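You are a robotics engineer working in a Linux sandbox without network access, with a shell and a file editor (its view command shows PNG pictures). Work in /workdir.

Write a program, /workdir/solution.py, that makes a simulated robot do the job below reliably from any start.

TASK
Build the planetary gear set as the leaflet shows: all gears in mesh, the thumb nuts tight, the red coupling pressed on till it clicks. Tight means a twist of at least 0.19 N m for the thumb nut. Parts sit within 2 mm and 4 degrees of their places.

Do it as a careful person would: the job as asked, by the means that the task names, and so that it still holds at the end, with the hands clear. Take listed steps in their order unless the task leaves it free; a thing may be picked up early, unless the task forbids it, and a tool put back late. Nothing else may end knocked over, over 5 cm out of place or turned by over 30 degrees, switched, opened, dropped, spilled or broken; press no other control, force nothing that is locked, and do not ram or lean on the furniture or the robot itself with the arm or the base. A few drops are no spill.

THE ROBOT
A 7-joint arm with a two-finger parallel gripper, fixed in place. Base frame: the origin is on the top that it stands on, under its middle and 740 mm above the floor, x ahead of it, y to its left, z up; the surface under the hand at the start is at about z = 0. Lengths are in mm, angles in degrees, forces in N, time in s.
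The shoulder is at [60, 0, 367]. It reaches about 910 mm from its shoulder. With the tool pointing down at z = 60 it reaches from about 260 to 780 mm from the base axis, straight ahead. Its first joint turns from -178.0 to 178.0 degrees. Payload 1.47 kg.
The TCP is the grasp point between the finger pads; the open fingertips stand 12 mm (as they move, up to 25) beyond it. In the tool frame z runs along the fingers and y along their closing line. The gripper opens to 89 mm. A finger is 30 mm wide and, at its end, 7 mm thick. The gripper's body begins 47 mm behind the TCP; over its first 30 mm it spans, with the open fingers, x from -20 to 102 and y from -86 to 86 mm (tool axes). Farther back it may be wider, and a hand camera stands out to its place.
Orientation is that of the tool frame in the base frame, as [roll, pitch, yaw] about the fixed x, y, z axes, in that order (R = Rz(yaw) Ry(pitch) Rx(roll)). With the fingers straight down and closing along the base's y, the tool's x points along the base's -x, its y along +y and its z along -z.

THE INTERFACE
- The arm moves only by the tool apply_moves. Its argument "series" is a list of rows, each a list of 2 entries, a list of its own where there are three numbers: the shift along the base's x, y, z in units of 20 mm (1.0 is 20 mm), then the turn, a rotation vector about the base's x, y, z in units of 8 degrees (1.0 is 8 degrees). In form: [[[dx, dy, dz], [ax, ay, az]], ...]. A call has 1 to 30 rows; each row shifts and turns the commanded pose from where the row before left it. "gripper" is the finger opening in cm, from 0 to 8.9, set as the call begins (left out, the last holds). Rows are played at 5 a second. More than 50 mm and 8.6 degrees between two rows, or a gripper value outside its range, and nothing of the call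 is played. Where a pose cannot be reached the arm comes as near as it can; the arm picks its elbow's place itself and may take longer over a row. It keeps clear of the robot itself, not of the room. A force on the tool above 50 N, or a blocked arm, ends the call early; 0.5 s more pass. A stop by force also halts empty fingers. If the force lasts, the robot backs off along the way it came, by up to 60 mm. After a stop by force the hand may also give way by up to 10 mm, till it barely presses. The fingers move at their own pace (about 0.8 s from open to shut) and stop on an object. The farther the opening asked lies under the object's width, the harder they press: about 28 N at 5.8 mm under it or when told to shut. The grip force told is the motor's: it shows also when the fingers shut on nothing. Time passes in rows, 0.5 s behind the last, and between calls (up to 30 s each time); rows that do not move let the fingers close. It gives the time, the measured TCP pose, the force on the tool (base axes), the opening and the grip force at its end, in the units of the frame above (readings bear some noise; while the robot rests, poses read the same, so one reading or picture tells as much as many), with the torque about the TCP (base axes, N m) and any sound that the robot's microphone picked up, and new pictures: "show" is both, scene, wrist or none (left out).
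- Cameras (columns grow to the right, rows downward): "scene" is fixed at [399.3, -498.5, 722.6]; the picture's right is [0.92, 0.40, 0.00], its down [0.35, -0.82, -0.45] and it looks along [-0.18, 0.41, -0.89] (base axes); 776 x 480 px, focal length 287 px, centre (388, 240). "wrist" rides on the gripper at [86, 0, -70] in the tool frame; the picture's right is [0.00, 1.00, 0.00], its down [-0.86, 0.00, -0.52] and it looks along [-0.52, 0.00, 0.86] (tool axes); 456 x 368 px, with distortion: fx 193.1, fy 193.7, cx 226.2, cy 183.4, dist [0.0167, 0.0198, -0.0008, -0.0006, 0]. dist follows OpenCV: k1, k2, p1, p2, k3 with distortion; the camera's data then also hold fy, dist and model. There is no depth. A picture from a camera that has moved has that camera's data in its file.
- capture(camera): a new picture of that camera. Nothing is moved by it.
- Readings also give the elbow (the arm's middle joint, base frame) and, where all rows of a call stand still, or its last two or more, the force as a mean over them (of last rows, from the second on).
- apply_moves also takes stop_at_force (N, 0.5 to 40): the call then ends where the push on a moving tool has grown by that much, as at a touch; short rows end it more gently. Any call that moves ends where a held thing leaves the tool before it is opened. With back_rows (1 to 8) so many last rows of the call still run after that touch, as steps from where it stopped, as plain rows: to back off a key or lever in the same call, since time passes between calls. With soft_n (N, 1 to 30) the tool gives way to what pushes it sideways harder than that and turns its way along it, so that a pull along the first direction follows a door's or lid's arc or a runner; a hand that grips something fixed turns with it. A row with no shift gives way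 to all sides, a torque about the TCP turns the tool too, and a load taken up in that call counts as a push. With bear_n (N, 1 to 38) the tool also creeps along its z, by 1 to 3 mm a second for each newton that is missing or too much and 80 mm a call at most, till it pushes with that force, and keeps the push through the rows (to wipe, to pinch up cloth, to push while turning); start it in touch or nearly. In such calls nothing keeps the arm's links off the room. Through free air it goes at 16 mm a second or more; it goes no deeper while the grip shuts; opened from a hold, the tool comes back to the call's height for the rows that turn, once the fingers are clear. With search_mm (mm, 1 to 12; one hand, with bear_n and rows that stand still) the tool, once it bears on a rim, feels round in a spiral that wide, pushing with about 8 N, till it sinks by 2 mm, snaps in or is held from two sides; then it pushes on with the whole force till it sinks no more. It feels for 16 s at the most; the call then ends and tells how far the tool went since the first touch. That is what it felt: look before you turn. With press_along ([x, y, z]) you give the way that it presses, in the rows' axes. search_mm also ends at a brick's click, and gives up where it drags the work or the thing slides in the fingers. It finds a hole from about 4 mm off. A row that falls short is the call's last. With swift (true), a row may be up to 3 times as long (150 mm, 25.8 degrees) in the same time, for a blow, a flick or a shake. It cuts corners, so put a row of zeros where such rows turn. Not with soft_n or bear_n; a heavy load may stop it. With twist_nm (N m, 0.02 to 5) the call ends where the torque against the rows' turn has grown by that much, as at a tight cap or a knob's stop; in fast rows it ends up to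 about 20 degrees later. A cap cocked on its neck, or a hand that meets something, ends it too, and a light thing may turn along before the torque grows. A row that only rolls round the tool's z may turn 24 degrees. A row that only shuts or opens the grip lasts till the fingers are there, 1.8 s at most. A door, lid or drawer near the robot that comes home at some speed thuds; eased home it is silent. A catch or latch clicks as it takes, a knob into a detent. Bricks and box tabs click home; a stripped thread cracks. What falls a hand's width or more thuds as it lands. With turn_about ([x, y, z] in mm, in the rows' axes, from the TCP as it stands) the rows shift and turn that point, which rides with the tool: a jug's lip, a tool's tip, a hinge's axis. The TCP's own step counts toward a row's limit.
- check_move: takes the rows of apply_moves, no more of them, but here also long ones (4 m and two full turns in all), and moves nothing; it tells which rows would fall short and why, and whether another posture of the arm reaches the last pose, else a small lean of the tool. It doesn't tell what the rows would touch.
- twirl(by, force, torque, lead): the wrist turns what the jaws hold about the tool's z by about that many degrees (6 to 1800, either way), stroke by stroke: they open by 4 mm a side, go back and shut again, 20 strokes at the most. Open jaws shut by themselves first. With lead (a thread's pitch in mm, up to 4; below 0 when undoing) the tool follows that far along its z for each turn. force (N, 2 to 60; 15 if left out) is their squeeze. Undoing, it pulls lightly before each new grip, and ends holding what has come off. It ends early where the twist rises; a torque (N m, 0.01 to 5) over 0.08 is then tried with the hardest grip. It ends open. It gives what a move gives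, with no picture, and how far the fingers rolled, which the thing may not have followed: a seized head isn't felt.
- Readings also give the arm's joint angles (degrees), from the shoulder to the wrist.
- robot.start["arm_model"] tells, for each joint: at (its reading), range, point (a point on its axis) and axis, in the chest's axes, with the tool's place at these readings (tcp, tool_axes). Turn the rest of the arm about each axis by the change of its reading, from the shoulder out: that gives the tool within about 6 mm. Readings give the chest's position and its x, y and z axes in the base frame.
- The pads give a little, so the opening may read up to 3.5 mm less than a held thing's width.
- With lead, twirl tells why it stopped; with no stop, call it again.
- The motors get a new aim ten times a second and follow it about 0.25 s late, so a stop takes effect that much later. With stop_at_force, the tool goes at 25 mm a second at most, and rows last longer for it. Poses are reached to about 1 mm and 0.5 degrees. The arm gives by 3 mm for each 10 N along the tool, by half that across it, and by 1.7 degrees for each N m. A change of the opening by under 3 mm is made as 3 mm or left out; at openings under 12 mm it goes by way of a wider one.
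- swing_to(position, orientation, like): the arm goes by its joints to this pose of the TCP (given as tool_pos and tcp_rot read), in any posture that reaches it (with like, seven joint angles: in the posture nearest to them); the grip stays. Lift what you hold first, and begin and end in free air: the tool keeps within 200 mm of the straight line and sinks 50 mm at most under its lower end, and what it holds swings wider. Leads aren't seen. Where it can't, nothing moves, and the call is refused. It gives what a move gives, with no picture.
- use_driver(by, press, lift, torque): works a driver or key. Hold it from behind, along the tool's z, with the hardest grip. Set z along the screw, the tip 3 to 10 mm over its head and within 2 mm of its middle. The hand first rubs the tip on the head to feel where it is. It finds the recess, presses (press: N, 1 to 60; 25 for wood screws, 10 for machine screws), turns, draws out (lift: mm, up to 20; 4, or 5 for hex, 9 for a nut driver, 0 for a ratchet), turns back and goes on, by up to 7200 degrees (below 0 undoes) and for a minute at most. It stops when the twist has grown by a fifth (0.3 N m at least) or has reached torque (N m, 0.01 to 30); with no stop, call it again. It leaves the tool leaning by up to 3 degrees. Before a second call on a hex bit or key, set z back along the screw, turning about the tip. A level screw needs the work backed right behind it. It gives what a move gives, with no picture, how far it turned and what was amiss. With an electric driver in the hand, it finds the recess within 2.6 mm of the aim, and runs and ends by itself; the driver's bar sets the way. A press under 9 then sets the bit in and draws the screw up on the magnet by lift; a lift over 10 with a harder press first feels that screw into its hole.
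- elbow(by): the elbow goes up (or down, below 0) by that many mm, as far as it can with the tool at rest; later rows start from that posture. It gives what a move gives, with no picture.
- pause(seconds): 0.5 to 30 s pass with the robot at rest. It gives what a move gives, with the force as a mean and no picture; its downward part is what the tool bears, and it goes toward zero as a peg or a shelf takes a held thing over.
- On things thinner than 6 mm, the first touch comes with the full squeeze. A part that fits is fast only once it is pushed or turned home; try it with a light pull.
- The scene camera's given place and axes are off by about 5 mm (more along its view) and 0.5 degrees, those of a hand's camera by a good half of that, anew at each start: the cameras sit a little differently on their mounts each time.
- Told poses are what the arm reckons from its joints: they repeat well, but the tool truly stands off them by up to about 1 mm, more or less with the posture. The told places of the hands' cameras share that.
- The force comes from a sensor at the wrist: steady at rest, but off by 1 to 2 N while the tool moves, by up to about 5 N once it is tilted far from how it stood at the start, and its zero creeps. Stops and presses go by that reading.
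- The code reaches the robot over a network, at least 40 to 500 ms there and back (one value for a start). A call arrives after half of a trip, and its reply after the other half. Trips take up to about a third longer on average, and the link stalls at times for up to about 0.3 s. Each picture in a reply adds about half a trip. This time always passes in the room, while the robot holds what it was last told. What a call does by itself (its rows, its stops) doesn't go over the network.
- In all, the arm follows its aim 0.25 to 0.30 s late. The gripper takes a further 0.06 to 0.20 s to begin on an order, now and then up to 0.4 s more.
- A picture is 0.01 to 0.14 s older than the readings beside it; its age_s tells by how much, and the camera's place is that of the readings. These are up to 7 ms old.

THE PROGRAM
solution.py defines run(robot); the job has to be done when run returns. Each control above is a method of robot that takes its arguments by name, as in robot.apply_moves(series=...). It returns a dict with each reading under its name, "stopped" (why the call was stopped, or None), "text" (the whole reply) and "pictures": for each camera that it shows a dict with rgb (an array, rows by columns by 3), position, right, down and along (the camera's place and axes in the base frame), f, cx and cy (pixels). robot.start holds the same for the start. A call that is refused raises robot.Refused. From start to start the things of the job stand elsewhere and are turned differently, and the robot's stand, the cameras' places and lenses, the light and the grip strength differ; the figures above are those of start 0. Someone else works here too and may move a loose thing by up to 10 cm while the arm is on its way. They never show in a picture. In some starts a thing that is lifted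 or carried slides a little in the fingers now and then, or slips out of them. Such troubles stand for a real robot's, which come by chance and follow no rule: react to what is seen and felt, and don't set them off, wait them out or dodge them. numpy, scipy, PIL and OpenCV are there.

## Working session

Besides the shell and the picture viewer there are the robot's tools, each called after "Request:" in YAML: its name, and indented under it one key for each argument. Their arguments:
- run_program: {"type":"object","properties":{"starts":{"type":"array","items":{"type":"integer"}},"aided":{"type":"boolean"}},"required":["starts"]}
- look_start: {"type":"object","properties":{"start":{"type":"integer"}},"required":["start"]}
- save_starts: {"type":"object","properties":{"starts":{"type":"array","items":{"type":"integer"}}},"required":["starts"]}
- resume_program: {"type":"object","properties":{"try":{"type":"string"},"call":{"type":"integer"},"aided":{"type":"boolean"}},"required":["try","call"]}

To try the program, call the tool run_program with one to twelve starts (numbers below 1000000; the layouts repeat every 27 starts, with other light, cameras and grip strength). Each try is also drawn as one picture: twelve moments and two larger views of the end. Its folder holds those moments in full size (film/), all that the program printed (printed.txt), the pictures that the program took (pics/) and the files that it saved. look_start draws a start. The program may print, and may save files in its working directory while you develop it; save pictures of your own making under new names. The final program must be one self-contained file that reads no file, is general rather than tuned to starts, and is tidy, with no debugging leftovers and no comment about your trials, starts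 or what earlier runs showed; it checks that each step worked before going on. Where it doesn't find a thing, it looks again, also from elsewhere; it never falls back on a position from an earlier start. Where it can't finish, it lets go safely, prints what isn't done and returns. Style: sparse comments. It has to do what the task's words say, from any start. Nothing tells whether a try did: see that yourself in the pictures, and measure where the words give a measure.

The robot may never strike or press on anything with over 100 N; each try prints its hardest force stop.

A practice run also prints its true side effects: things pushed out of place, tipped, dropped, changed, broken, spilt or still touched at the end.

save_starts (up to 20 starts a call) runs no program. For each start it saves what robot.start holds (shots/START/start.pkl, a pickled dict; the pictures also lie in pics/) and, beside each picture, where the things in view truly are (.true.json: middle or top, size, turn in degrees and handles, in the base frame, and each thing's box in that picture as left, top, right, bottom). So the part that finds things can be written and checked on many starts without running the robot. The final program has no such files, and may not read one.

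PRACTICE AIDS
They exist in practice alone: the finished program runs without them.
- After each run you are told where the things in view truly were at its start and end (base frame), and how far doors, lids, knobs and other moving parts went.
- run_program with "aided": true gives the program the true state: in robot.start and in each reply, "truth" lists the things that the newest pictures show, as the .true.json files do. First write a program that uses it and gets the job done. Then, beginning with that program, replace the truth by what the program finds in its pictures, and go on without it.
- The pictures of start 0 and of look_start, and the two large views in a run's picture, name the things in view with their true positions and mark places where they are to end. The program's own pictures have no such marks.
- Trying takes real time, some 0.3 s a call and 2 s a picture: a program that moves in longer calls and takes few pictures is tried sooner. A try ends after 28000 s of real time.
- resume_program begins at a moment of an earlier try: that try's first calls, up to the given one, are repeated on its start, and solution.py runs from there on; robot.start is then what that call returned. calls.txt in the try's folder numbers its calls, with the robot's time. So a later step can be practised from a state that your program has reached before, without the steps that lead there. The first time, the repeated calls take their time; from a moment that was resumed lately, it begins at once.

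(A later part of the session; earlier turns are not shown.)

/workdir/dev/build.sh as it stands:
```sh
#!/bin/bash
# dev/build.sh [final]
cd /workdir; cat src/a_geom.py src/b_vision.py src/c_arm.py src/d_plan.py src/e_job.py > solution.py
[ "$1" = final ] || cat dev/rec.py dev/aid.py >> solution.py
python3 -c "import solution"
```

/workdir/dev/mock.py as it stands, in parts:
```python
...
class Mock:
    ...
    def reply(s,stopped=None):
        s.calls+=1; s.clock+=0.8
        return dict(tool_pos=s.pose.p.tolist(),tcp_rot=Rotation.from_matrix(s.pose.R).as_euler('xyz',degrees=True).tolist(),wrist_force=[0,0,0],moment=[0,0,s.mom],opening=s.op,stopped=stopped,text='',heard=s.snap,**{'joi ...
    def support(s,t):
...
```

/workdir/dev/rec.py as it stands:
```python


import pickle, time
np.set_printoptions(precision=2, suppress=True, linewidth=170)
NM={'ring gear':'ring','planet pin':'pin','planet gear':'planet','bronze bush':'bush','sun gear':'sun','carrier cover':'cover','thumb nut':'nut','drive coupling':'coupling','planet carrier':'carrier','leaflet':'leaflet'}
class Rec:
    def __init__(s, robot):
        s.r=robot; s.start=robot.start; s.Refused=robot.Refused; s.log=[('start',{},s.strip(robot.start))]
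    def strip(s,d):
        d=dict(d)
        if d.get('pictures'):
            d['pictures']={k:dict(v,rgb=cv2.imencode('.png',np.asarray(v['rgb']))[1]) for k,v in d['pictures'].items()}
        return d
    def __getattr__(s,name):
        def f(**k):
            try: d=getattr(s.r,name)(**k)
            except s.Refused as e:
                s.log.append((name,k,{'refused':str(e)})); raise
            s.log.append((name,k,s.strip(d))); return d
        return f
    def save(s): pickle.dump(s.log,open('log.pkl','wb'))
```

```bash
cd /workdir && cat src/b_vision.py
```

```text
# ---------------------------------------------------------------- vision

def tip_reach(opening):
    """How far the fingertips stand beyond the TCP."""
    return float(np.sqrt(55.0 ** 2 - (opening / 2 - 9) ** 2) - 30)


def finger_boxes(opening, pad=0.0):
    """Corners of the fingers and their knuckles, in the tool frame."""
    y, z = opening / 2, tip_reach(opening)
    boxes = []
    for side in (-1, 1):
        for slices in ([(15, y, y + 7, z), (16, y, y + 13, z - 42)],
                       [(16, y, y + 20, z - 40), (20, y, y + 25, z - 52), (20, y + 10, 88, -50)]):
            boxes.append(np.array([[sx * (half + pad), side * edge, height + pad]
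                                   for half, inner, outer, height in slices for sx in (-1, 1)
                                   for edge in (inner - pad, outer + pad)]))
    return boxes


class View:
    """A picture with its camera; tool and opening are given for the hand's camera."""

    def __init__(self, picture, mount=None, tool=None, opening=None):
        self.rgb = np.asarray(picture["rgb"])
        u, _, vt = np.linalg.svd(np.array([picture[k] for k in ("right", "down", "along")], float).T)
        self.told = Pose(np.array(picture["position"], float), u @ vt)
        self.focal = np.array([picture["f"], picture.get("fy", picture["f"])])
        self.centre = np.array([picture["cx"], picture["cy"]])
        self.dist = np.array(picture.get("dist", np.zeros(5)), float)
        self.tool, self.opening = tool, opening
        self.remount(np.zeros(6) if mount is None else mount)

    def remount(self, mount):
        self.camera = self.told @ Pose(mount[:3], turn(mount[3:]))
        self.eye = self.camera.p

    def pixel(self, points):
        q = (points - self.eye) @ self.camera.R
        depth = np.maximum(q[..., 2], 1e-3)
        x, y = np.clip(q[..., 0] / depth, -3, 3), np.clip(q[..., 1] / depth, -3, 3)
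        k1, k2, p1, p2, k3 = self.dist
        r = x * x + y * y
        gain = 1 + r * (k1 + r * (k2 + r * k3))
        bent = np.stack([x * gain + 2 * p1 * x * y + p2 * (r + 2 * x * x),
                         y * gain + 2 * p2 * x * y + p1 * (r + 2 * y * y)], -1)
        return bent * self.focal + self.centre

    @staticmethod
    def sample(image, pixels):
        flat = pixels.reshape(-1, 2).astype(np.float32)
        padded = np.vstack([flat, np.zeros((1024 - len(flat) % 1024, 2), np.float32)])
        out = cv2.remap(image, padded.reshape(-1, 1024, 2), None, cv2.INTER_LINEAR)
        return out.reshape(len(padded), -1)[:len(flat)].reshape(pixels.shape[:-1] + image.shape[2:])

    @cached_property
    def clear(self):
        """1 where the hand is not in the picture."""
        mask = np.zeros(self.rgb.shape[:2], np.uint8)
        mask[3:-3, 3:-3] = 1
        if self.tool is not None:
            body = grid([21], [-60, 0, 60], [-47, -62])
            for box in finger_boxes(self.opening, 0.8) + [body]:
                hull = cv2.convexHull(self.pixel(self.tool(box)).round().astype(np.int32))
                cv2.fillConvexPoly(mask, hull, 0)
            mask[int(self.pixel(self.tool([20, 0, -47]))[1]) - 10:] = 0
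        return mask.astype(np.float32)

    @cached_property
    def tones(self):
        return cv2.GaussianBlur(np.sqrt(self.rgb.astype(np.float32) / 255), (0, 0), 0.6)

    @cached_property
    def colours(self):
        """How much each pixel looks like each material, judged against the bench's own colour."""
        r, g, b = cv2.split(cv2.GaussianBlur(self.rgb.astype(np.float32), (0, 0), 0.7) + 4)
        light, red, warm = np.log((r + g + b) / 3), np.log(r / g), np.log((r + g) / 2 / b)
        lit = (light > np.log(55)) & (self.clear > 0)
        # The bench is the warmest of the picture's large even areas.
        counts, bins = np.histogram(warm[lit & (abs(red - 0.08) < 0.15)], 80, (-0.15, 0.65))
        counts = np.convolve(counts, np.ones(7), "same")
        peaks = [k for k in range(80) if counts[k] == counts[max(k - 5, 0):k + 6].max()
                 and counts[k] >= 0.2 * counts.max()]
        bench = lit & (abs(warm - bins[peaks[-1]]) < 0.06)
        if bench.sum() < 200:
            return np.zeros((7,) + light.shape, np.float32)
        weight = bench.astype(np.float32)

        def beside(image):
            blur = lambda a: cv2.blur(cv2.blur(a, (31, 31)), (31, 31))
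            return image - (blur(image * weight) + 0.02 * np.median(image[bench])) / (blur(weight) + 0.02)

        light, red, warm = beside(light), beside(red), beside(warm)
        blue = ramp(warm, -0.5, -0.75)
        vivid = ramp(warm, 0.12, 0.3)
        is_red = ramp(red, 0.55, 0.8)
        orange = ramp(red / np.maximum(warm, 0.1), 0.27, 0.42)
        dull = (1 - blue) * (1 - is_red) * (1 - vivid)
        grey = np.maximum(ramp(warm, -0.05, -0.13), ramp(light, -0.7, -1.0))
        glare = ramp(light, 0.25, 0.45)
        return np.stack([
            dull * np.maximum(grey, glare), dull * grey * ramp(light, -0.05, -0.35),
            np.maximum(vivid * (1 - orange) * (1 - is_red), 0.7 * glare),
            np.maximum(vivid * orange * (1 - is_red), 0.7 * glare), is_red, blue,
            dull * (1 - np.maximum(grey, glare))]) * self.clear

    def looks_down_on(self, point):
        """Whether the sight is steep enough for the bench to be all around a part."""
        return unit(point - self.eye)[2] < -0.4

    def hide(self, points):
        """Leaves a convex thing out of the picture."""
        local = self.camera.inverse()(points)
        points = points[np.hypot(*local[:, :2].T) < 1.8 * local[:, 2]]
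        if len(points):
            colours = self.colours
            cv2.fillConvexPoly(self.clear, cv2.convexHull(self.pixel(points).round().astype(np.int32)), 0)
            colours *= self.clear

    def edges(self, shape, pose):
        """The shape's visible edge points, with their pixels and normals in the picture."""
        rows = shape.outline(pose.inverse()(self.eye))
        points = pose(rows[:, :3])
        pixels = self.pixel(points)
        along = unit(self.pixel(points + 0.1 * rows[:, 3:] @ pose.R.T) - pixels)
        seen = self.sample(self.clear, pixels) > 0.99
        return points[seen], pixels[seen], along[seen][:, ::-1] * (1, -1)

    def sharpness(self, pixels, normals):
        """Contrast across an edge less the contrast along it, from 0 to 1."""
        step = lambda d: np.linalg.norm(
            self.sample(self.tones, pixels + d) - self.sample(self.tones, pixels - d), axis=-1)
        contrast = np.maximum(step(0.8 * normals) - step(0.8 * normals[..., ::-1] * (1, -1)), 0)
        return contrast / (contrast + 0.05)

    def snap(self, pixels, normals, span):
        """Offsets along the normals to the nearest strong edges, and how far to trust them."""
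        steps = np.arange(-span - 0.75, span + 0.76, 0.25)
        tones = self.sample(self.tones, pixels[:, None] + steps[:, None] * normals[:, None])
        slope, steps = np.linalg.norm(tones[:, 4:] - tones[:, :-4], axis=2), steps[2:-2]
        before, middle, after = slope[:, :-2], slope[:, 1:-1], slope[:, 2:]
        peaks = middle * ((middle >= before) & (middle > after))
        best = (peaks * np.exp(-0.7 * (steps[1:-1] / span) ** 2)).argmax(1)
        a, b, c, peak = (m[np.arange(len(best)), best] for m in (before, middle, after, peaks))
        fine = np.clip((a - c) / np.minimum(a - 2 * b + c, -1e-9) / 8, -0.25, 0.25)
        return steps[1:-1][best] + fine, peak ** 2 / (peak ** 2 + 0.04 ** 2)


def edge_scores(views, shape, pose, shifts=np.zeros((1, 3)), least=25):
    total, count = np.zeros(len(shifts)), 0
    for view in views:
        points, _, normals = view.edges(shape, pose)
        pixels = view.pixel(points + shifts[:, None])
        total += (view.sharpness(pixels, normals) * view.sample(view.clear, pixels)).sum(1)
        count += len(points)
    return total / max(count, least)


def edge_search(views, shape, poses, shifts):
    scores = np.array([edge_scores(views, shape, pose, shifts) for pose in poses])
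    i, j = np.unravel_index(scores.argmax(), scores.shape)
    return poses[i].moved(shifts[j])


def robust_step(slopes, offsets, trust, span, prior):
    """One weighted Gauss-Newton step for unknowns that are scaled to unit uncertainty."""
    step = np.zeros(len(prior))
    for _ in range(4):
        weight = trust / (1 + ((offsets - slopes @ step) / (span / 3)) ** 2)
        step = np.linalg.solve((slopes.T * weight) @ slopes + np.eye(len(prior)),
                               (slopes.T * weight) @ offsets - prior)
    return step


def edge_fit(views, shape, pose, freedom, spans=(3, 2, 1.5, 1.5), pivot=(0, 0, 0)):
    """Draws a shape onto its edges. Freedom lists the likely shifts and turns, in rows of six."""
    freedom = np.array(freedom, float)
    lift = Pose(np.array(pivot, float))
    total = np.zeros(len(freedom))
    for span in spans:
        slopes, offsets, trust = [], [], []
        for view in views:
            points, pixels, normals = view.edges(shape, pose)
            arms = points - pose(lift.p)
            slopes.append(np.array([
                ((view.pixel(points + 0.01 * (f[:3] + np.cross(np.radians(f[3:]), arms))) - pixels)
                 * normals).sum(1) * 100 for f in freedom]).T)
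            offset, weight = view.snap(pixels, normals, span)
            offsets.append(offset)
            trust.append(weight)
        step = robust_step(np.vstack(slopes), np.hstack(offsets), np.hstack(trust), span, total)
        total += step
        change = step @ freedom
        pose = (pose @ lift).moved(change[:3], change[3:]) @ lift.inverse()
    return pose


def freedom(x=0.0, y=0.0, z=0.0, roll=0.0, pitch=0.0, yaw=0.0, axes=EYE3):
    rows = np.diag([x, y, z, roll, pitch, yaw])
    return (rows[rows.any(1)].reshape(-1, 3) @ axes.T).reshape(-1, 6)


def fit_mount(views, pose):
    """Finds how the hand's camera really sits, from pictures of the bare carrier."""
    shape = SHAPES["carrier"]
    scale = np.array([3, 3, 3, 0.4, 0.4, 0.4, 20, 20, 20])
    placed = lambda v: pose.moved([v[6], v[7], 0], [0, 0, v[8]])
    total = np.zeros(9)
    for span in (30, 4, 3, 2, 1.5, 1.5):
        slopes, offsets, trust = [], [], []
        for view in views:
            view.remount((total * scale)[:6])
            points, pixels, normals = view.edges(shape, placed(total * scale))
            points = placed(total * scale).inverse()(points)
            if total.any():
                offset, weight = view.snap(pixels, normals, span)
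            else:
                alone = edge_search([view], shape, [pose], disc(18, 1.5))
                alone = edge_fit([view], shape, alone, freedom(3, 3, 3, yaw=3))
                offset, weight = ((view.pixel(alone(points)) - pixels) * normals).sum(1), np.ones(len(points))
            columns = []
            for nudged in (total + 0.01 * np.eye(9)) * scale:
                view.remount(nudged[:6])
                columns.append(((view.pixel(placed(nudged)(points)) - pixels) * normals).sum(1) * 100)
            slopes.append(np.array(columns).T)
            offsets.append(offset)
            trust.append(weight)
        total += robust_step(np.vstack(slopes), np.hstack(offsets), np.hstack(trust), span, total)
    for view in views:
        view.remount((total * scale)[:6])
    return edge_scores(views, shape, placed(total * scale))[0], (total * scale)[:6], placed(total * scale)


def colour_scores(views, shape, pose, shifts):
    """How well each solid shows its colour, and how little of it there is all around."""
    centre = pose([0, 0, shape.height / 2])
    half = np.hypot(shape.radius, shape.height / 2) + 9
    ticks = np.linspace(-half, half, 45)
    band = np.ones((2 * int(round(2.5 / (ticks[1] - ticks[0]))) + 1,) * 2, np.uint8)
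    band = band if band.size > 1 else np.ones((3, 3), np.uint8)
    local = pose.inverse()
    total, weights = np.zeros(len(shifts)), np.zeros(len(shifts))
    for view in views:
        distance = np.linalg.norm(centre - view.eye)
        sight = (centre - view.eye) / distance
        if not view.looks_down_on(centre) or view.sample(view.clear, view.pixel(centre)) < 0.5:
            continue
        right = unit(np.cross(sight, [0.01, 0.02, 1]))
        points = centre + grid(ticks, ticks) @ np.array([right, np.cross(sight, right)])
        depth, which, normal = shape.cast(local(view.eye), (points - view.eye) @ pose.R)
        hit = np.isfinite(depth)
        grown = cv2.dilate(hit.reshape(45, 45).astype(np.uint8), band)
        around = (cv2.dilate(grown, band) > grown).ravel()
        colour = shape.solids[which, 6].astype(int)
        rise = (normal @ pose.R.T)[:, 2]
        # Steep steel faces mirror the bench.
        solid = hit & normal.any(1) & ((rise > 0.5) | (colour != STEEL))
        if not solid.any():
            continue
        slide = (view.pixel(centre + shifts) - view.pixel(centre))[:, None]

        def share(image, chosen):
            pixels = view.pixel(points[chosen]) + slide
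            seen = view.sample(view.clear, pixels).sum(1)
            return view.sample(image, pixels).sum(1) / np.maximum(seen, 1), seen / chosen.sum()

        inside, area = 0.0, 0.0
        for k in np.unique(which[solid]):
            chosen = solid & (which == k)
            value, seen = share(view.colours[int(shape.solids[k, 6])], chosen)
            inside, area = inside + value * seen * chosen.sum() ** 0.5, area + seen * chosen.sum() ** 0.5
        outside, seen = share(view.colours[np.bincount(colour[solid]).argmax()], around)
        weight = seen ** 3 / distance ** 2
        total += weight * (inside / np.maximum(area, 1e-6) - outside * (1 + (20 < pose.lean < 160)))
        weights += weight
    return total / (weights + 0.15 / 300 ** 2)


def bench_share(views, points, colour=BENCH):
    """In what share of the views that show them the points have this colour behind them."""
    shown, seen = np.zeros(len(points)), np.zeros(len(points))
    for view in views:
        pixels = view.pixel(points)
        weight = (np.maximum(view.eye[2] - points[:, 2], 0) / np.linalg.norm(view.eye - points, axis=1)) ** 3
        shown += weight * view.sample(view.colours[colour], pixels)
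        seen += weight * view.sample(view.clear, pixels)
    return shown / (seen + 1e-3), seen


def best_fit(views, kind, spot, lean, foot):
    """The place and heading near a spot at which a part's colours fit best."""
    shape, shifts = SHAPES[kind], disc(21 if lean % 180 else 9, 3)
    poses = [Pose(UP * foot, spin(heading) @ turn([0, lean, 0]))
             for heading in (np.arange(0, 360, 20) if lean % 180 else [0])]
    poses = [pose.moved((spot - Thing(kind, pose).middle) * (1, 1, 0)) for pose in poses]
    scores = np.array([colour_scores(views, shape, pose, shifts) for pose in poses])
    i, j = np.unravel_index(scores.argmax(), scores.shape)
    pose, shifts = poses[i].moved(shifts[j]), disc(3, 1)
    scores = colour_scores(views, shape, pose, shifts)
    return Thing(kind, pose.moved(shifts[scores.argmax()]), float(scores.max()))


def plan_peaks(views, colour, z, radius, centre, half, bore):
    """Spots where a disc of this colour at this height stands out from its surroundings."""
    step = 3.0 if radius < 30 else 5.0
    ticks = np.arange(-half, half, step)
    points = grid(ticks + centre[0], ticks + centre[1], [z])
    share, _ = bench_share(views, points, colour)
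    reach = np.arange(-((radius + 16) // step), (radius + 16) // step + 1) * step
    r = np.hypot(*np.meshgrid(reach, reach))
    inner = (r <= radius) & (r >= bore)
    outer = ((r > radius + 6) & (r < radius + 16)) | (r < bore - 6)
    response = cv2.filter2D(share.reshape(len(ticks), -1), -1, inner / inner.sum() - outer / outer.sum())
    peaks = np.flatnonzero((response == cv2.dilate(response, np.ones((9, 9), np.uint8))) & (response > 0.12))
    return points[peaks[np.argsort(-response.ravel()[peaks])]] * (1, 1, 0)


def detect(views, kind, centre, plausible):
    """Rated candidates for a kind of part on the bench, in each way that it can rest."""
    solids = SHAPES[kind].solids
    _, _, radius, _, top, bore, colour, _ = solids[solids[:, 2].argmax()]
    spots = [spot for spot in plan_peaks(views, int(colour), top, radius, centre, 520, bore * (bore > 20))
             if plausible(spot, radius)][:8 + 4 * COUNTS[kind]]
    found = []
    for lean, foot in RESTS[kind]:
        fits = [best_fit(nearest(views, spot), kind, spot, lean, foot) for spot in spots]
        fits = sorted((fit for fit in fits if fit.score > 0.3), key=lambda fit: -fit.score)
        found += [appraise(nearest(views, fit.middle), fit, 2.5) for fit in fits[:COUNTS[kind] + 3]]
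    return found


def nearest(views, point):
    showing = [view for view in views if view.sample(view.clear, view.pixel(point)) > 0.5]
    return sorted(showing, key=lambda view: np.linalg.norm(view.eye - point))[:4]


def spun(pose, angles):
    return [pose @ Pose(np.zeros(3), spin(angle)) for angle in angles]


def appraise(views, thing, reach):
    """Draws a resting part onto its edges and rates it by both its edges and its colours."""
    if not views:
        return Thing(thing.kind, thing.pose)
    shape, period, middle = thing.shape, PERIODS.get(thing.kind), thing.middle
    poses = spun(thing.pose, np.arange(0, period, min(period / 8, 4)) if period else [0])
    if thing.lying:
        poses = [Pose(middle, spin(a)) @ pose.moved(-middle) for pose in poses[::2] for a in (-10, -5, 0, 5, 10)]
    pose = edge_search(views, shape, poses, disc(reach, max(reach / 6, 0.75)))
    pose = edge_fit(views, shape, pose, freedom(1.5, 1.5, yaw=3 if thing.lying or period else 0),
                    (2, 1.5, 1.5), thing.pose.inverse()(middle))
    score = edge_scores(views, shape, pose) + colour_scores(views, shape, pose, np.zeros((1, 3)))
    return Thing(thing.kind, pose, float(score[0]))


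def hold_fits(view, held):
    """Two guesses at a held part's pose in the tool frame: near the last one, and slid or swivelled."""
    tool, shape, pose = view.tool, held.shape, view.tool @ held.pose
    axes = spin(bearing(tool.R[:, 1]) + 90)
    pivot = held.pose.inverse()([0, 0, 18])
    shifts = lambda along, z: grid(np.arange(-along, along + 0.5), [-1, 0, 1], z) @ axes.T

    def swivelled(poses, angles, axis):
        centre = pose(pivot)
        return [Pose(centre, turn(tool.R[:, axis] * angle)) @ each.moved(-centre) for each in poses for angle in angles]

    if held.kind == "ring":
        # The pads settle between its teeth, and its far side droops.
        free = freedom(1, 0.5, 0.4, 1.5, 1.5, 1, axes)
        drooping = swivelled(spun(pose, np.arange(-4.2, 4.3, 1.05)), (-3, -1.5, 0, 1.5, 3), 0)
        pose = edge_search([view], shape, drooping, shifts(4, [0]))
    else:
        pivot = UP * np.clip(pivot[2], 0, shape.height)
        free = freedom(0.7, 0.6, 0.5, 0.5, 1.5, 2 * (held.kind in PERIODS), axes)
        free = free if pose.lean < 20 else free[:5]
    slid = edge_search([view], shape, swivelled([pose], range(-24, 25, 4), 1), shifts(1, np.arange(-14, 2)))
    return [tool.inverse() @ edge_fit([view], shape, start, free * (1, 1, gain, 1, 1, 1), pivot=pivot)
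            for start, gain in ((pose, 1), (slid, 3))]


# How many guesses are kept, how much the edges are blurred and how far the guesses are then varied.
HUNT_ROUNDS = [(4000, 2.5, 2.5), (2000, 2.5, 2), (1000, 2, 1.6), (600, 1.6, 1.3), (300, 1.3, 1), (150, 1, 0.7), (100, 1, 0)]


def strange_edges(view, known):
    """The edges that the known things do not explain, as vectors of twice their normal's angle."""
    gx, gy = (cv2.Sobel(view.tones, -1, k, 1 - k) / 8 for k in (1, 0))
    doubled = np.dstack([(gx * gx - gy * gy).sum(2), (2 * gx * gy).sum(2)])
    weight = cv2.erode(view.clear, np.ones((3, 3)))
    for thing in known:
        _, pixels, normals = view.edges(among(thing, known), thing.pose)
        ends = pixels[:, None] + normals[:, None, ::-1] * [[2.5, -2.5], [-2.5, 2.5]]
        cv2.polylines(weight, (16 * ends).round().astype(np.int32), False, 0.3, 2, shift=4)
    return doubled * (weight / (np.linalg.norm(doubled, axis=2) + 0.025 ** 2))[..., None]


def among(thing, known):
    """A thing's shape, partly hidden by its neighbours."""
    shape = thing.shape
    for other in known:
        if other is not thing and level_gap(other.middle, thing.middle) < 130:
            shape = shape.behind(other.shape, thing.pose.inverse() @ other.pose)
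    return shape


class Hunt:
    """Finds a part that has come to rest anyhow near a spot, by sifting and varying random poses."""

    def __init__(self, views, kind, spot, known):
        self.views, self.kind, self.spot = views, kind, spot * (1, 1, 0)
        self.known = [thing for thing in known if level_gap(thing.middle, spot) < 260]
        for view in views:
            view.hide(PLATE + (4, 0, -3))
        self.edges = [strange_edges(view, self.known) for view in views]
        shape = SHAPES[kind]
        self.middle = UP * shape.height / 2
        self.core = spread(shape.skin, 41) - self.middle
        colour = int(shape.solids[shape.solids[:, 2].argmax(), 6])
        self.colours = [view.colours[colour] if colour > DARK else view.clear - view.colours[BENCH] for view in views]
        eyes = self.middle + polar(180, np.arange(0, 181, 10))[:, [1, 2, 0]]
        self.outlines = np.array([spread(shape.outline(eye), 41) for eye in eyes]) - [*self.middle, 0, 0, 0]
        eye, ticks = self.spot + UP * 1e4, np.arange(-200, 200, 2.0)
        rays = grid(ticks, ticks, [-1e4])
        depths = [thing.shape.cast(thing.pose.inverse()(eye), rays @ thing.pose.R)[0] for thing in self.known]
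        relief = 1e4 * (1 - np.min(depths + [np.ones(len(rays))], 0)).reshape(len(ticks), -1)
        self.relief = cv2.erode(relief.astype(np.float32), np.ones((3, 3)))

    @staticmethod
    def frames(axes, toward):
        across = unit(toward - (toward * axes).sum(1, keepdims=True) * axes)
        return np.stack([across, np.cross(axes, across), axes], 1)

    def sunk(self, middles, axes):
        """How deep these poses lie in the bench or the known things."""
        points = self.core @ self.frames(axes, UP) + middles[:, None]
        return (View.sample(self.relief, (points - self.spot)[..., 1::-1] / 2 + 100) - points[..., 2]).max(1)

    def rate(self, middles, axes, fields):
        scores = np.zeros(len(middles))
        for view, doubled, colour in zip(self.views, fields, self.colours):
            toward = unit(view.eye - middles)
            frames = self.frames(axes, toward)
            angles = np.degrees(np.arccos(np.clip((toward * axes).sum(1), -1, 1)))
            rows = self.outlines[np.rint(angles / 10).astype(int)]
            points = rows[..., :3] @ frames + middles[:, None]
            pixels = view.pixel(points)
            x, y = np.moveaxis(view.pixel(points + 0.1 * rows[..., 3:] @ frames) - pixels, -1, 0)
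            a, b = np.moveaxis(view.sample(doubled, pixels), -1, 0)
            scores += ((a * (y * y - x * x) - 2 * b * x * y) / (x * x + y * y + 1e-9)).mean(1)
            scores += 0.3 * view.sample(colour, view.pixel(self.core[::4] @ frames + middles[:, None])).mean(1)
        sunk = self.sunk(middles, axes)
        faults = 0.15 * (ramp(sunk, 2, 8) + ramp(sunk, -16, -26)) + self.ruled_out(middles, axes)
        return scores / len(self.views) - faults

    def ruled_out(self, middles, axes):
        """Poses inside a known part of the same kind or the robot's pedestal, and those of a wide part upside down."""
        taken = [thing.gaps(middles) == 0 for thing in self.known if thing.kind == self.kind]
        taken += [level_gap(middles, 0) < PEDESTAL + 6]
        return np.any(taken + [(axes[:, 2] < 0) & (self.kind in ("ring", "cover"))], 0)

    def guesses(self):
        count = 160000
        middles = self.spot + polar(110 * RANDOM.random(count) ** 0.75, 360 * RANDOM.random(count))
        axes = unit(RANDOM.normal(size=(count, 3)) + 1.5 * UP * (self.kind in ("ring", "cover")))
        middles[:, 2] += self.sunk(middles, axes) + np.maximum(RANDOM.uniform(-20, 15, count), 0)
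        middles, axes = middles[:, None], axes[:, None]
        for keep, blur, step in HUNT_ROUNDS:
            fields = [cv2.GaussianBlur(edges, (0, 0), blur) * (1 + blur ** 2) ** 0.5 for edges in self.edges]
            fields = [each / np.maximum(np.linalg.norm(each, axis=2, keepdims=True), 1) for each in fields]
            chunks = zip(*(np.array_split(each.reshape(-1, 3), 40) for each in (middles, axes)))
            scores = np.hstack([self.rate(*chunk, fields) for chunk in chunks]).reshape(len(middles), -1)
            best = np.argsort(-scores.max(1))[:keep]
            middles, axes = (each[best, scores[best].argmax(1), None] for each in (middles, axes))
            noise = step * RANDOM.normal(size=(2, keep, min(24000 // keep, 60), 3))
            noise[:, :, :2] = 0
            middles, axes = middles + noise[0], unit(axes + noise[1] / np.linalg.norm(self.core, axis=1).max())
            axes[:, 1::6] *= -1
        return middles[:, 0], axes[:, 0]

    def refine(self, middle, axis):
        pose = Pose(middle, tilting(axis)) @ Pose(-self.middle)
        shape, period = among(Thing(self.kind, pose), self.known), PERIODS.get(self.kind)
        turns = np.arange(0, period, min(period / 8, 4)) if period else [0]
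        pose = edge_search(self.views, shape, spun(pose, turns), grid(*[(-1, 0, 1)] * 3))
        pose = edge_fit(self.views, shape, pose, freedom(1, 1, 1, 3, 3, 2 * bool(period), pose.R),
                        (2, 1.5, 1.5), self.middle)
        thing = Thing(self.kind, pose, stray=True)
        whole = sum(len(view.edges(thing.shape, pose)[0]) for view in self.views)
        scores = edge_scores(self.views, among(thing, self.known), pose, least=25 + 0.6 * whole)
        thing.score = float((scores - self.ruled_out(pose([self.middle]), pose.axis[None]))[0])
        return thing

    def best(self):
        distinct = []
        for middle, axis in zip(*self.guesses()):
            if all(np.linalg.norm(middle - other) > 4 or axis @ way < 0.94 for other, way in distinct):
                distinct.append((middle, axis))
        return max((self.refine(*guess) for guess in distinct[:10]), key=lambda thing: thing.score)


def carrier_spot(view):
    """The likeliest place of a large dark thing with bench around it, and its rating."""
    ticks, reach = np.arange(-800, 800, 8.0), np.arange(-128, 129, 8.0)
    points, r = grid(ticks, ticks, [10]), np.hypot(*np.meshgrid(reach, reach))
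    pixels = view.pixel(points)

    def share(colour, zone, least):
        mean = lambda image: cv2.filter2D(view.sample(image, pixels).reshape(len(ticks), -1), -1, zone / zone.sum())
        return (mean(view.colours[colour]) / np.maximum(mean(view.clear), least)).ravel()

    scores = share(DARK, r < 68, 0.7) * share(BENCH, (r > 100) & (r < 128), 0.6)
    scores *= abs(np.hypot(*points[:, :2].T) - 540) < 240
    return float(scores.max()), points[scores.argmax()] * (1, 1, 0)
```

```bash
cd /workdir && sed -i "s/return dict(tool_pos=s.pose.p.tolist()/return dict(clock=s.clock,tool_pos=s.pose.p.tolist()/" dev/mock.py && (time python3 dev/mock.py 0 20 22 10 2>&1 | tail -40) ; (time python3 dev/replay.py 015_start24 250 2>&1 | tail -8)
```

```text
== 0 14
The gear set is built.
   cpu 36 clock 913 calls 572 pics 72: planet r749 cost 23 tilt 15 lean 0; sun r777 cost 4 tilt 20 lean 0; cover r151 cost 35 tilt 30 lean 0; setdown cover 0
== 20 14
The gear set is built.
   cpu 38 clock 938 calls 584 pics 75: bush r262 cost 20 tilt 0 lean 0; pin r100 cost 41 tilt 40 lean 0; setdown pin 0; sun r191 cost 2 tilt 20 lean 0; cover r788 cost 35 tilt 30 lean 0; setdown cover 0
== 22 14
The gear set is built.
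   cpu 44 clock 946 calls 580 pics 75: bush r768 cost 35 tilt 20 lean 0; setdown bush 0; pin r330 cost 66 tilt 32 lean 97; pin hits planet at [ 227. -269.   35.] in ['build', 'step', 'fit', 'lift', 'withdraw']; setdown pin 0; sun r225 cost -0 tilt 15 lean 0; nut r219 cost 6 tilt 10 lean 0
== 10 14
The gear set is built.
   cpu 57 clock 1001 calls 609 pics 81: bush r106 cost 40 tilt 35 lean 0; setdown bush 0; pin r777 cost 13 tilt 20 lean 0; planet r767 cost 27 tilt 20 lean 0; sun r629 cost 111 tilt 1 lean 104; setdown sun 104; sun r330 cost 50 tilt 59 lean 104; setdown sun 0; cover r263 cost 22 tilt 10 lean 0; nut r805 cost 30 tilt 35 lean 0; setdown nut 0
131 t200 ==== fit planet 0
158 t247 RECOVER solution.Trouble: the carrier is not in its place
162 t253 ==== fit planet 1
182 t283 RECOVER solution.Trouble: the planet is not where it was seen
184 t286 ==== fit planet 1
241 t366 ==== fit planet 1
245 t370 RECOVER solution.Trouble: the planet is not where it was seen
247 t373 ==== fit planet 1
real	2m55.297s
user	2m54.910s
sys	0m0.335s

real	1m48.797s
user	1m53.267s
sys	0m0.831s
```

```bash
cd /workdir && cat dev/aid.py dev/rec.py; cat dev/mock2.py | head -40
```

```text
import traceback, base64, zlib
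NOTES=[]; STATES=[]; STATE=None; HUNTS=[]; MOUNT=[None]; DROPS={}; DROP_R=80; LIMIT=1e9; EXTRA=False
_run=run
def run(robot):
    rec=Rec(robot)
    def note(*a): NOTES.append(f"{len(rec.log)-1} t{rec.log[-1][2].get('clock',0):.0f} "+' '.join(str(np.round(x,2)) if isinstance(x,(float,np.floating,np.ndarray)) else str(x) for x in a))
    def truth():
        for m,k,d in rec.log[::-1]:
            if d.get('truth'): return d['truth']
        return []
    def err(kind,pose):
        c=pose([0,0,SHAPES[kind].height/2]); T=[t for t in truth() if NM.get(t['name'])==kind]
        if not T: return 'notruth'
        t=min(T,key=lambda t:np.linalg.norm(c-t['centre']))
        return f"err{np.round(c-t['centre'],1)} lean {pose.lean:.1f}/{t['tilt']}"+(f" dyaw {wrap(pose.yaw-t['yaw'],PERIODS[kind]):.1f}" if kind in PERIODS else '')
    def wrapm(cls,name,after):
        old=getattr(cls,name)
        def f(self,*a,**k):
            r=old(self,*a,**k); after(self,r,*a,**k); return r
        setattr(cls,name,f)
    G=globals(); last=[0]
    es=G['edge_scores']
    def es2(*a,**k):
        r=es(*a,**k); last[0]=float(r.max()); return r
    G['edge_scores']=es2
    ap=G['appraise']
    def ap2(views,thing,reach):
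        r=ap(views,thing,reach)
        if reach==6: note('sight',thing.kind,r.score,'edge',last[0],'moved',r.pose.p-thing.pose.p,err(r.kind,r.pose))
        return r
    G['appraise']=ap2
    if not hasattr(Job,'_w'):
        Job._w=1
        wrapm(Job,'place_carrier',lambda j,r,t:note('place_carrier',r,last[0],err('carrier',j.site.carrier)))
        wrapm(Job,'calibrate',lambda j,r:note('calib',j.arm.mount,last[0],err('carrier',j.site.carrier)))
        wrapm(Job,'survey',lambda j,r,*a:note('survey',len(j.site.loose),'; '.join(f'{t.kind} {t.score:.2f} {t.pose.p.round()} {t.pose.lean:.0f}' for t in j.site.loose)))
        wrapm(Job,'track',lambda j,r,v:note('track',r,j.site.carrier.p,j.site.carrier.yaw))
        wrapm(Job,'match',lambda j,r,v,p:note(' match',p.kind,r.score,err(p.kind,j.site.carrier@r.pose)))
        wrapm(Job,'watch_hold',lambda j,r,v:note('hold',j.held.kind,j.held.score,j.held.pose.p,err(j.held.kind,v.tool@j.held.pose)))
        wrapm(Job,'grasp',lambda j,_,t,r:note('GRASP',t.kind,t.pose.p,'tilt',180-r.tool.lean,'cost',r.cost,'op',j.arm.opening,'gf',j.arm.reply['grip_force'],'off',j.arm.pose.p-r.tool.p,'q',j.arm.joints.round()))
        wrapm(Job,'feel',lambda j,r,g,*a:note(' feel left',r,'side',(j.arm.pose.p-g.p)[:2],'F',j.arm.force,bool(j.arm.stopped)))
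        wrapm(Job,'insert',lambda j,r,k,i,a:note('INSERT',k,i,r,'foot',j.site.carrier.inverse()((j.arm.pose@j.held.pose).p)-j.site.seat(k,i).p*(1,1,0),'q',j.arm.joints.round()))
        wrapm(Job,'set_down',lambda j,r,*a:note('SETDOWN',j.site.loose[-1].pose.lean,j.site.loose[-1].pose.p))
        wrapm(Hunt,'best',lambda h,r:note('HUNT',h.kind,len(h.views),r.score,r.pose(h.middle),err(r.kind,r.pose)) or HUNTS.append(dict(call=len(rec.log)-1,n=len(h.views),kind=h.kind,spot=h.spot,known=[(t.kind,t.pose.p,t.pose.R) for t in h.known],mount=MOUNT[0])))
        wrapm(Job,'calibrate',lambda j,r:MOUNT.__setitem__(0,j.arm.mount))
        oldins=Job.insert; dropped=set(); rng=np.random.default_rng(int(abs(robot.start['pictures']['scene']['position'][0])*1000))
        car=[t for t in robot.start.get('truth') or [] if t['name']=='planet carrier']
        first=[s for (x,y),s in DROPS.items() if car and np.hypot(car[0]['centre'][0]-x,car[0]['centre'][1]-y)<3]
        def insert(j,k,i,a):
            if first and STEPS.index((k,i))>=first[0] and (k,i) not in dropped:
                dropped.add((k,i)); seat=j.letting_go(k,i); spot=j.site.carrier.p+polar(rng.uniform(5,DROP_R),rng.uniform(0,360),max(74,j.site.assembly().height+9))
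                j.travel(Pose(spot,spun(seat,[a])[0].R)@j.held.pose.inverse())
                j.arm.move(j.arm.pose.moved(polar(20,rng.uniform(0,360),2)),8,gripper=(j.arm.opening+5)/10); j.arm.move(j.arm.pose.moved(UP*45)); j.arm.grip(0); note('DROP',k,j.site.carrier.inverse()(spot)); j.arm.pose=j.arm.pose.moved(-UP*45)
                try: j.check_motion()
                finally: j.arm.pose=j.arm.pose.moved(UP*45)
            return oldins(j,k,i,a)
        Job.insert=insert
        oldstep=Job.step
        def step(j,k,i):
            if j.arm.reply['clock']>LIMIT: raise Trouble('time limit of this test')
            oldstep(j,k,i)
        Job.step=step
        oldwring=Job.wring
        def wring(j,rest,last):
            n=len(rec.log); m0=j.arm.moment[2]; r=oldwring(j,rest,last)
            if EXTRA and len(j.site.built)==10 and r>TIGHTEN:
                for _ in range(8): j.arm.roll(-3)
            note('wring',r,'rest',rest,m0,[(round(d['tcp_rot'][2],1),d['moment'][2]) for m,k,d in rec.log[n:]],'F',j.arm.force); return r
        Job.wring=wring
        wrapm(Job,'take_off',lambda j,r,s:note('TAKEOFF',r,[t.kind for t in j.site.built]))
        wrapm(Job,'nudge',lambda j,r,s:note('NUDGE',r))
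        wrapm(Job,'tighten',lambda j,r,s:note('TIGHTENED',r))
        wrapm(Job,'press_coupling',lambda j,r,s:note('PRESSED',r,j.arm.heard))
        def oncall(a,r,name,**k):
            if name!='apply_moves' or 'bear_n' in k: note('  call',name,{x:y for x,y in k.items() if x not in('series','like','position','orientation')},a.pose.p,'|',a.stopped,'|',[l for l in a.reply['text'].split('\n') if l.split(':')[0] not in KNOWN])
            elif a.stopped and 'as much as was asked' not in a.stopped or np.linalg.norm(a.force)>12: note('  STOP',a.pose.p,a.force,(a.stopped or '')[:90])
            if a.reply.get('heard'): note('  HEARD',a.reply['heard'])
        wrapm(Arm,'call',oncall)
        oldrec=Job.recover
        def recov(j): note('RECOVER',traceback.format_exc().strip().split('\n')[-1]); oldrec(j)
        Job.recover=recov
        oldfit=Job.fit
        def fit(j,k,i):
            P=lambda t:(t.kind,t.pose.p,t.pose.R,t.score)
            STATES.append(dict(call=len(rec.log)-1,kind=k,index=i,mount=j.arm.mount,carrier=(j.site.carrier.p,j.site.carrier.R),built=[P(t) for t in j.site.built],loose=[P(t) for t in j.site.loose],surveyed=j.surveyed,margins=zlib.compress(np.clip(j.site.margins,-120,120).astype(np.int8).tobytes()),start={k:v for k,v in j.start.items() if k not in('pictures','truth')}))
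            note('==== fit',k,i); return oldfit(j,k,i)
        Job.fit=fit
    if STATE:
        st=pickle.loads(base64.b64decode(STATE)); now=rec.start; rec.start=st['start']
        def build(j):
            j.arm.note(now); j.arm.mount=st['mount']; j.site.carrier=Pose(*st['carrier']); T=lambda t:Thing(t[0],Pose(t[1],t[2]),t[3])
            j.site.built=[T(t) for t in st['built']]; j.site.loose=[T(t) for t in st['loose']]; j.surveyed=st['surveyed']
            j.site.margins=np.frombuffer(zlib.decompress(st['margins']),np.int8).reshape(j.site.margins.shape).astype(np.float32)
            while j.site.open_steps() and len(j.site.built)<st.get('upto',99): j.step(*j.site.open_steps()[0])
        Job.build=build
    try: _run(rec)
    except Exception: print(traceback.format_exc()[-700:]); note(traceback.format_exc())
    finally:
        rec.save(); open('notes.txt','w').write('\n'.join(NOTES)); pickle.dump(STATES,open('states.pkl','wb')); pickle.dump(HUNTS,open('hunts.pkl','wb'))
KNOWN='stopped text clock tool_pos tcp_rot wrist_force moment opening grip_force elbow pictures truth'.split()+['joint angles','chest position','chest axes','mean force','stops so far','joints allow a turn about the tool\'s z of']


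import pickle, time
np.set_printoptions(precision=2, suppress=True, linewidth=170)
NM={'ring gear':'ring','planet pin':'pin','planet gear':'planet','bronze bush':'bush','sun gear':'sun','carrier cover':'cover','thumb nut':'nut','drive coupling':'coupling','planet carrier':'carrier','leaflet':'leaflet'}
class Rec:
    def __init__(s, robot):
        s.r=robot; s.start=robot.start; s.Refused=robot.Refused; s.log=[('start',{},s.strip(robot.start))]
    def strip(s,d):
        d=dict(d)
        if d.get('pictures'):
            d['pictures']={k:dict(v,rgb=cv2.imencode('.png',np.asarray(v['rgb']))[1]) for k,v in d['pictures'].items()}
        return d
    def __getattr__(s,name):
        def f(**k):
            try: d=getattr(s.r,name)(**k)
            except s.Refused as e:
                s.log.append((name,k,{'refused':str(e)})); raise
            s.log.append((name,k,s.strip(d))); return d
        return f
    def save(s): pickle.dump(s.log,open('log.pkl','wb'))
"""mock with every part in a random rest"""
exec(open('dev/mock.py').read().split("if __name__")[0])
import collections
for n in map(int,sys.argv[1:]):
    t0=time.time(); m=Mock(n%27); patch(m); rng=np.random.default_rng(n); chain=collections.defaultdict(list)
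    for t in m.things:
        if t.kind in('ring','cover'): continue
        for _ in range(200):
            lean,foot=[r for r in RESTS[t.kind] if r[0]][rng.integers(sum(r[0]>0 for r in RESTS[t.kind]))]
            p=Pose(UP*foot,spin(rng.uniform(0,360))@turn([0,lean,0])); mid=t.middle+(m.car.p-t.middle)*rng.uniform(0,0.6)+polar(rng.uniform(0,40),rng.uniform(0,360))
            new=Thing(t.kind,p.moved((mid-Thing(t.kind,p).middle)*(1,1,0)))
            others=np.vstack([o.skin for o in m.things if o is not t]+[m.car(SHAPES['carrier'].skin),m.stand,m.leafpts])
            if new.gaps(others).min()>1: t.pose=new.pose; break
    g0=Job.grasp
    def gr(j,t,r): g0(j,t,r); chain[id(m.held[0])].append(f'{t.pose.lean:.0f}' if chain[id(m.held[0])] else f'{t.kind}@{j.arm.radius(t.middle):.0f}:{t.pose.lean:.0f}')
    Job.grasp=gr
    print('==',n); run(m)
    print(f'   cpu {time.time()-t0:.0f} clock {m.clock:.0f}',' '.join('>'.join(c) for c in chain.values()),'|',list({x.split(' at ')[0]:x for x in m.notes if 'hits' in x or 'ram' in x or 'reach' in x}.values()),flush=True)
```

```bash
cd /workdir && cp -r src src_v7 && dev/build.sh && python3 dev/lint.py
```

```text
long lines 5
```

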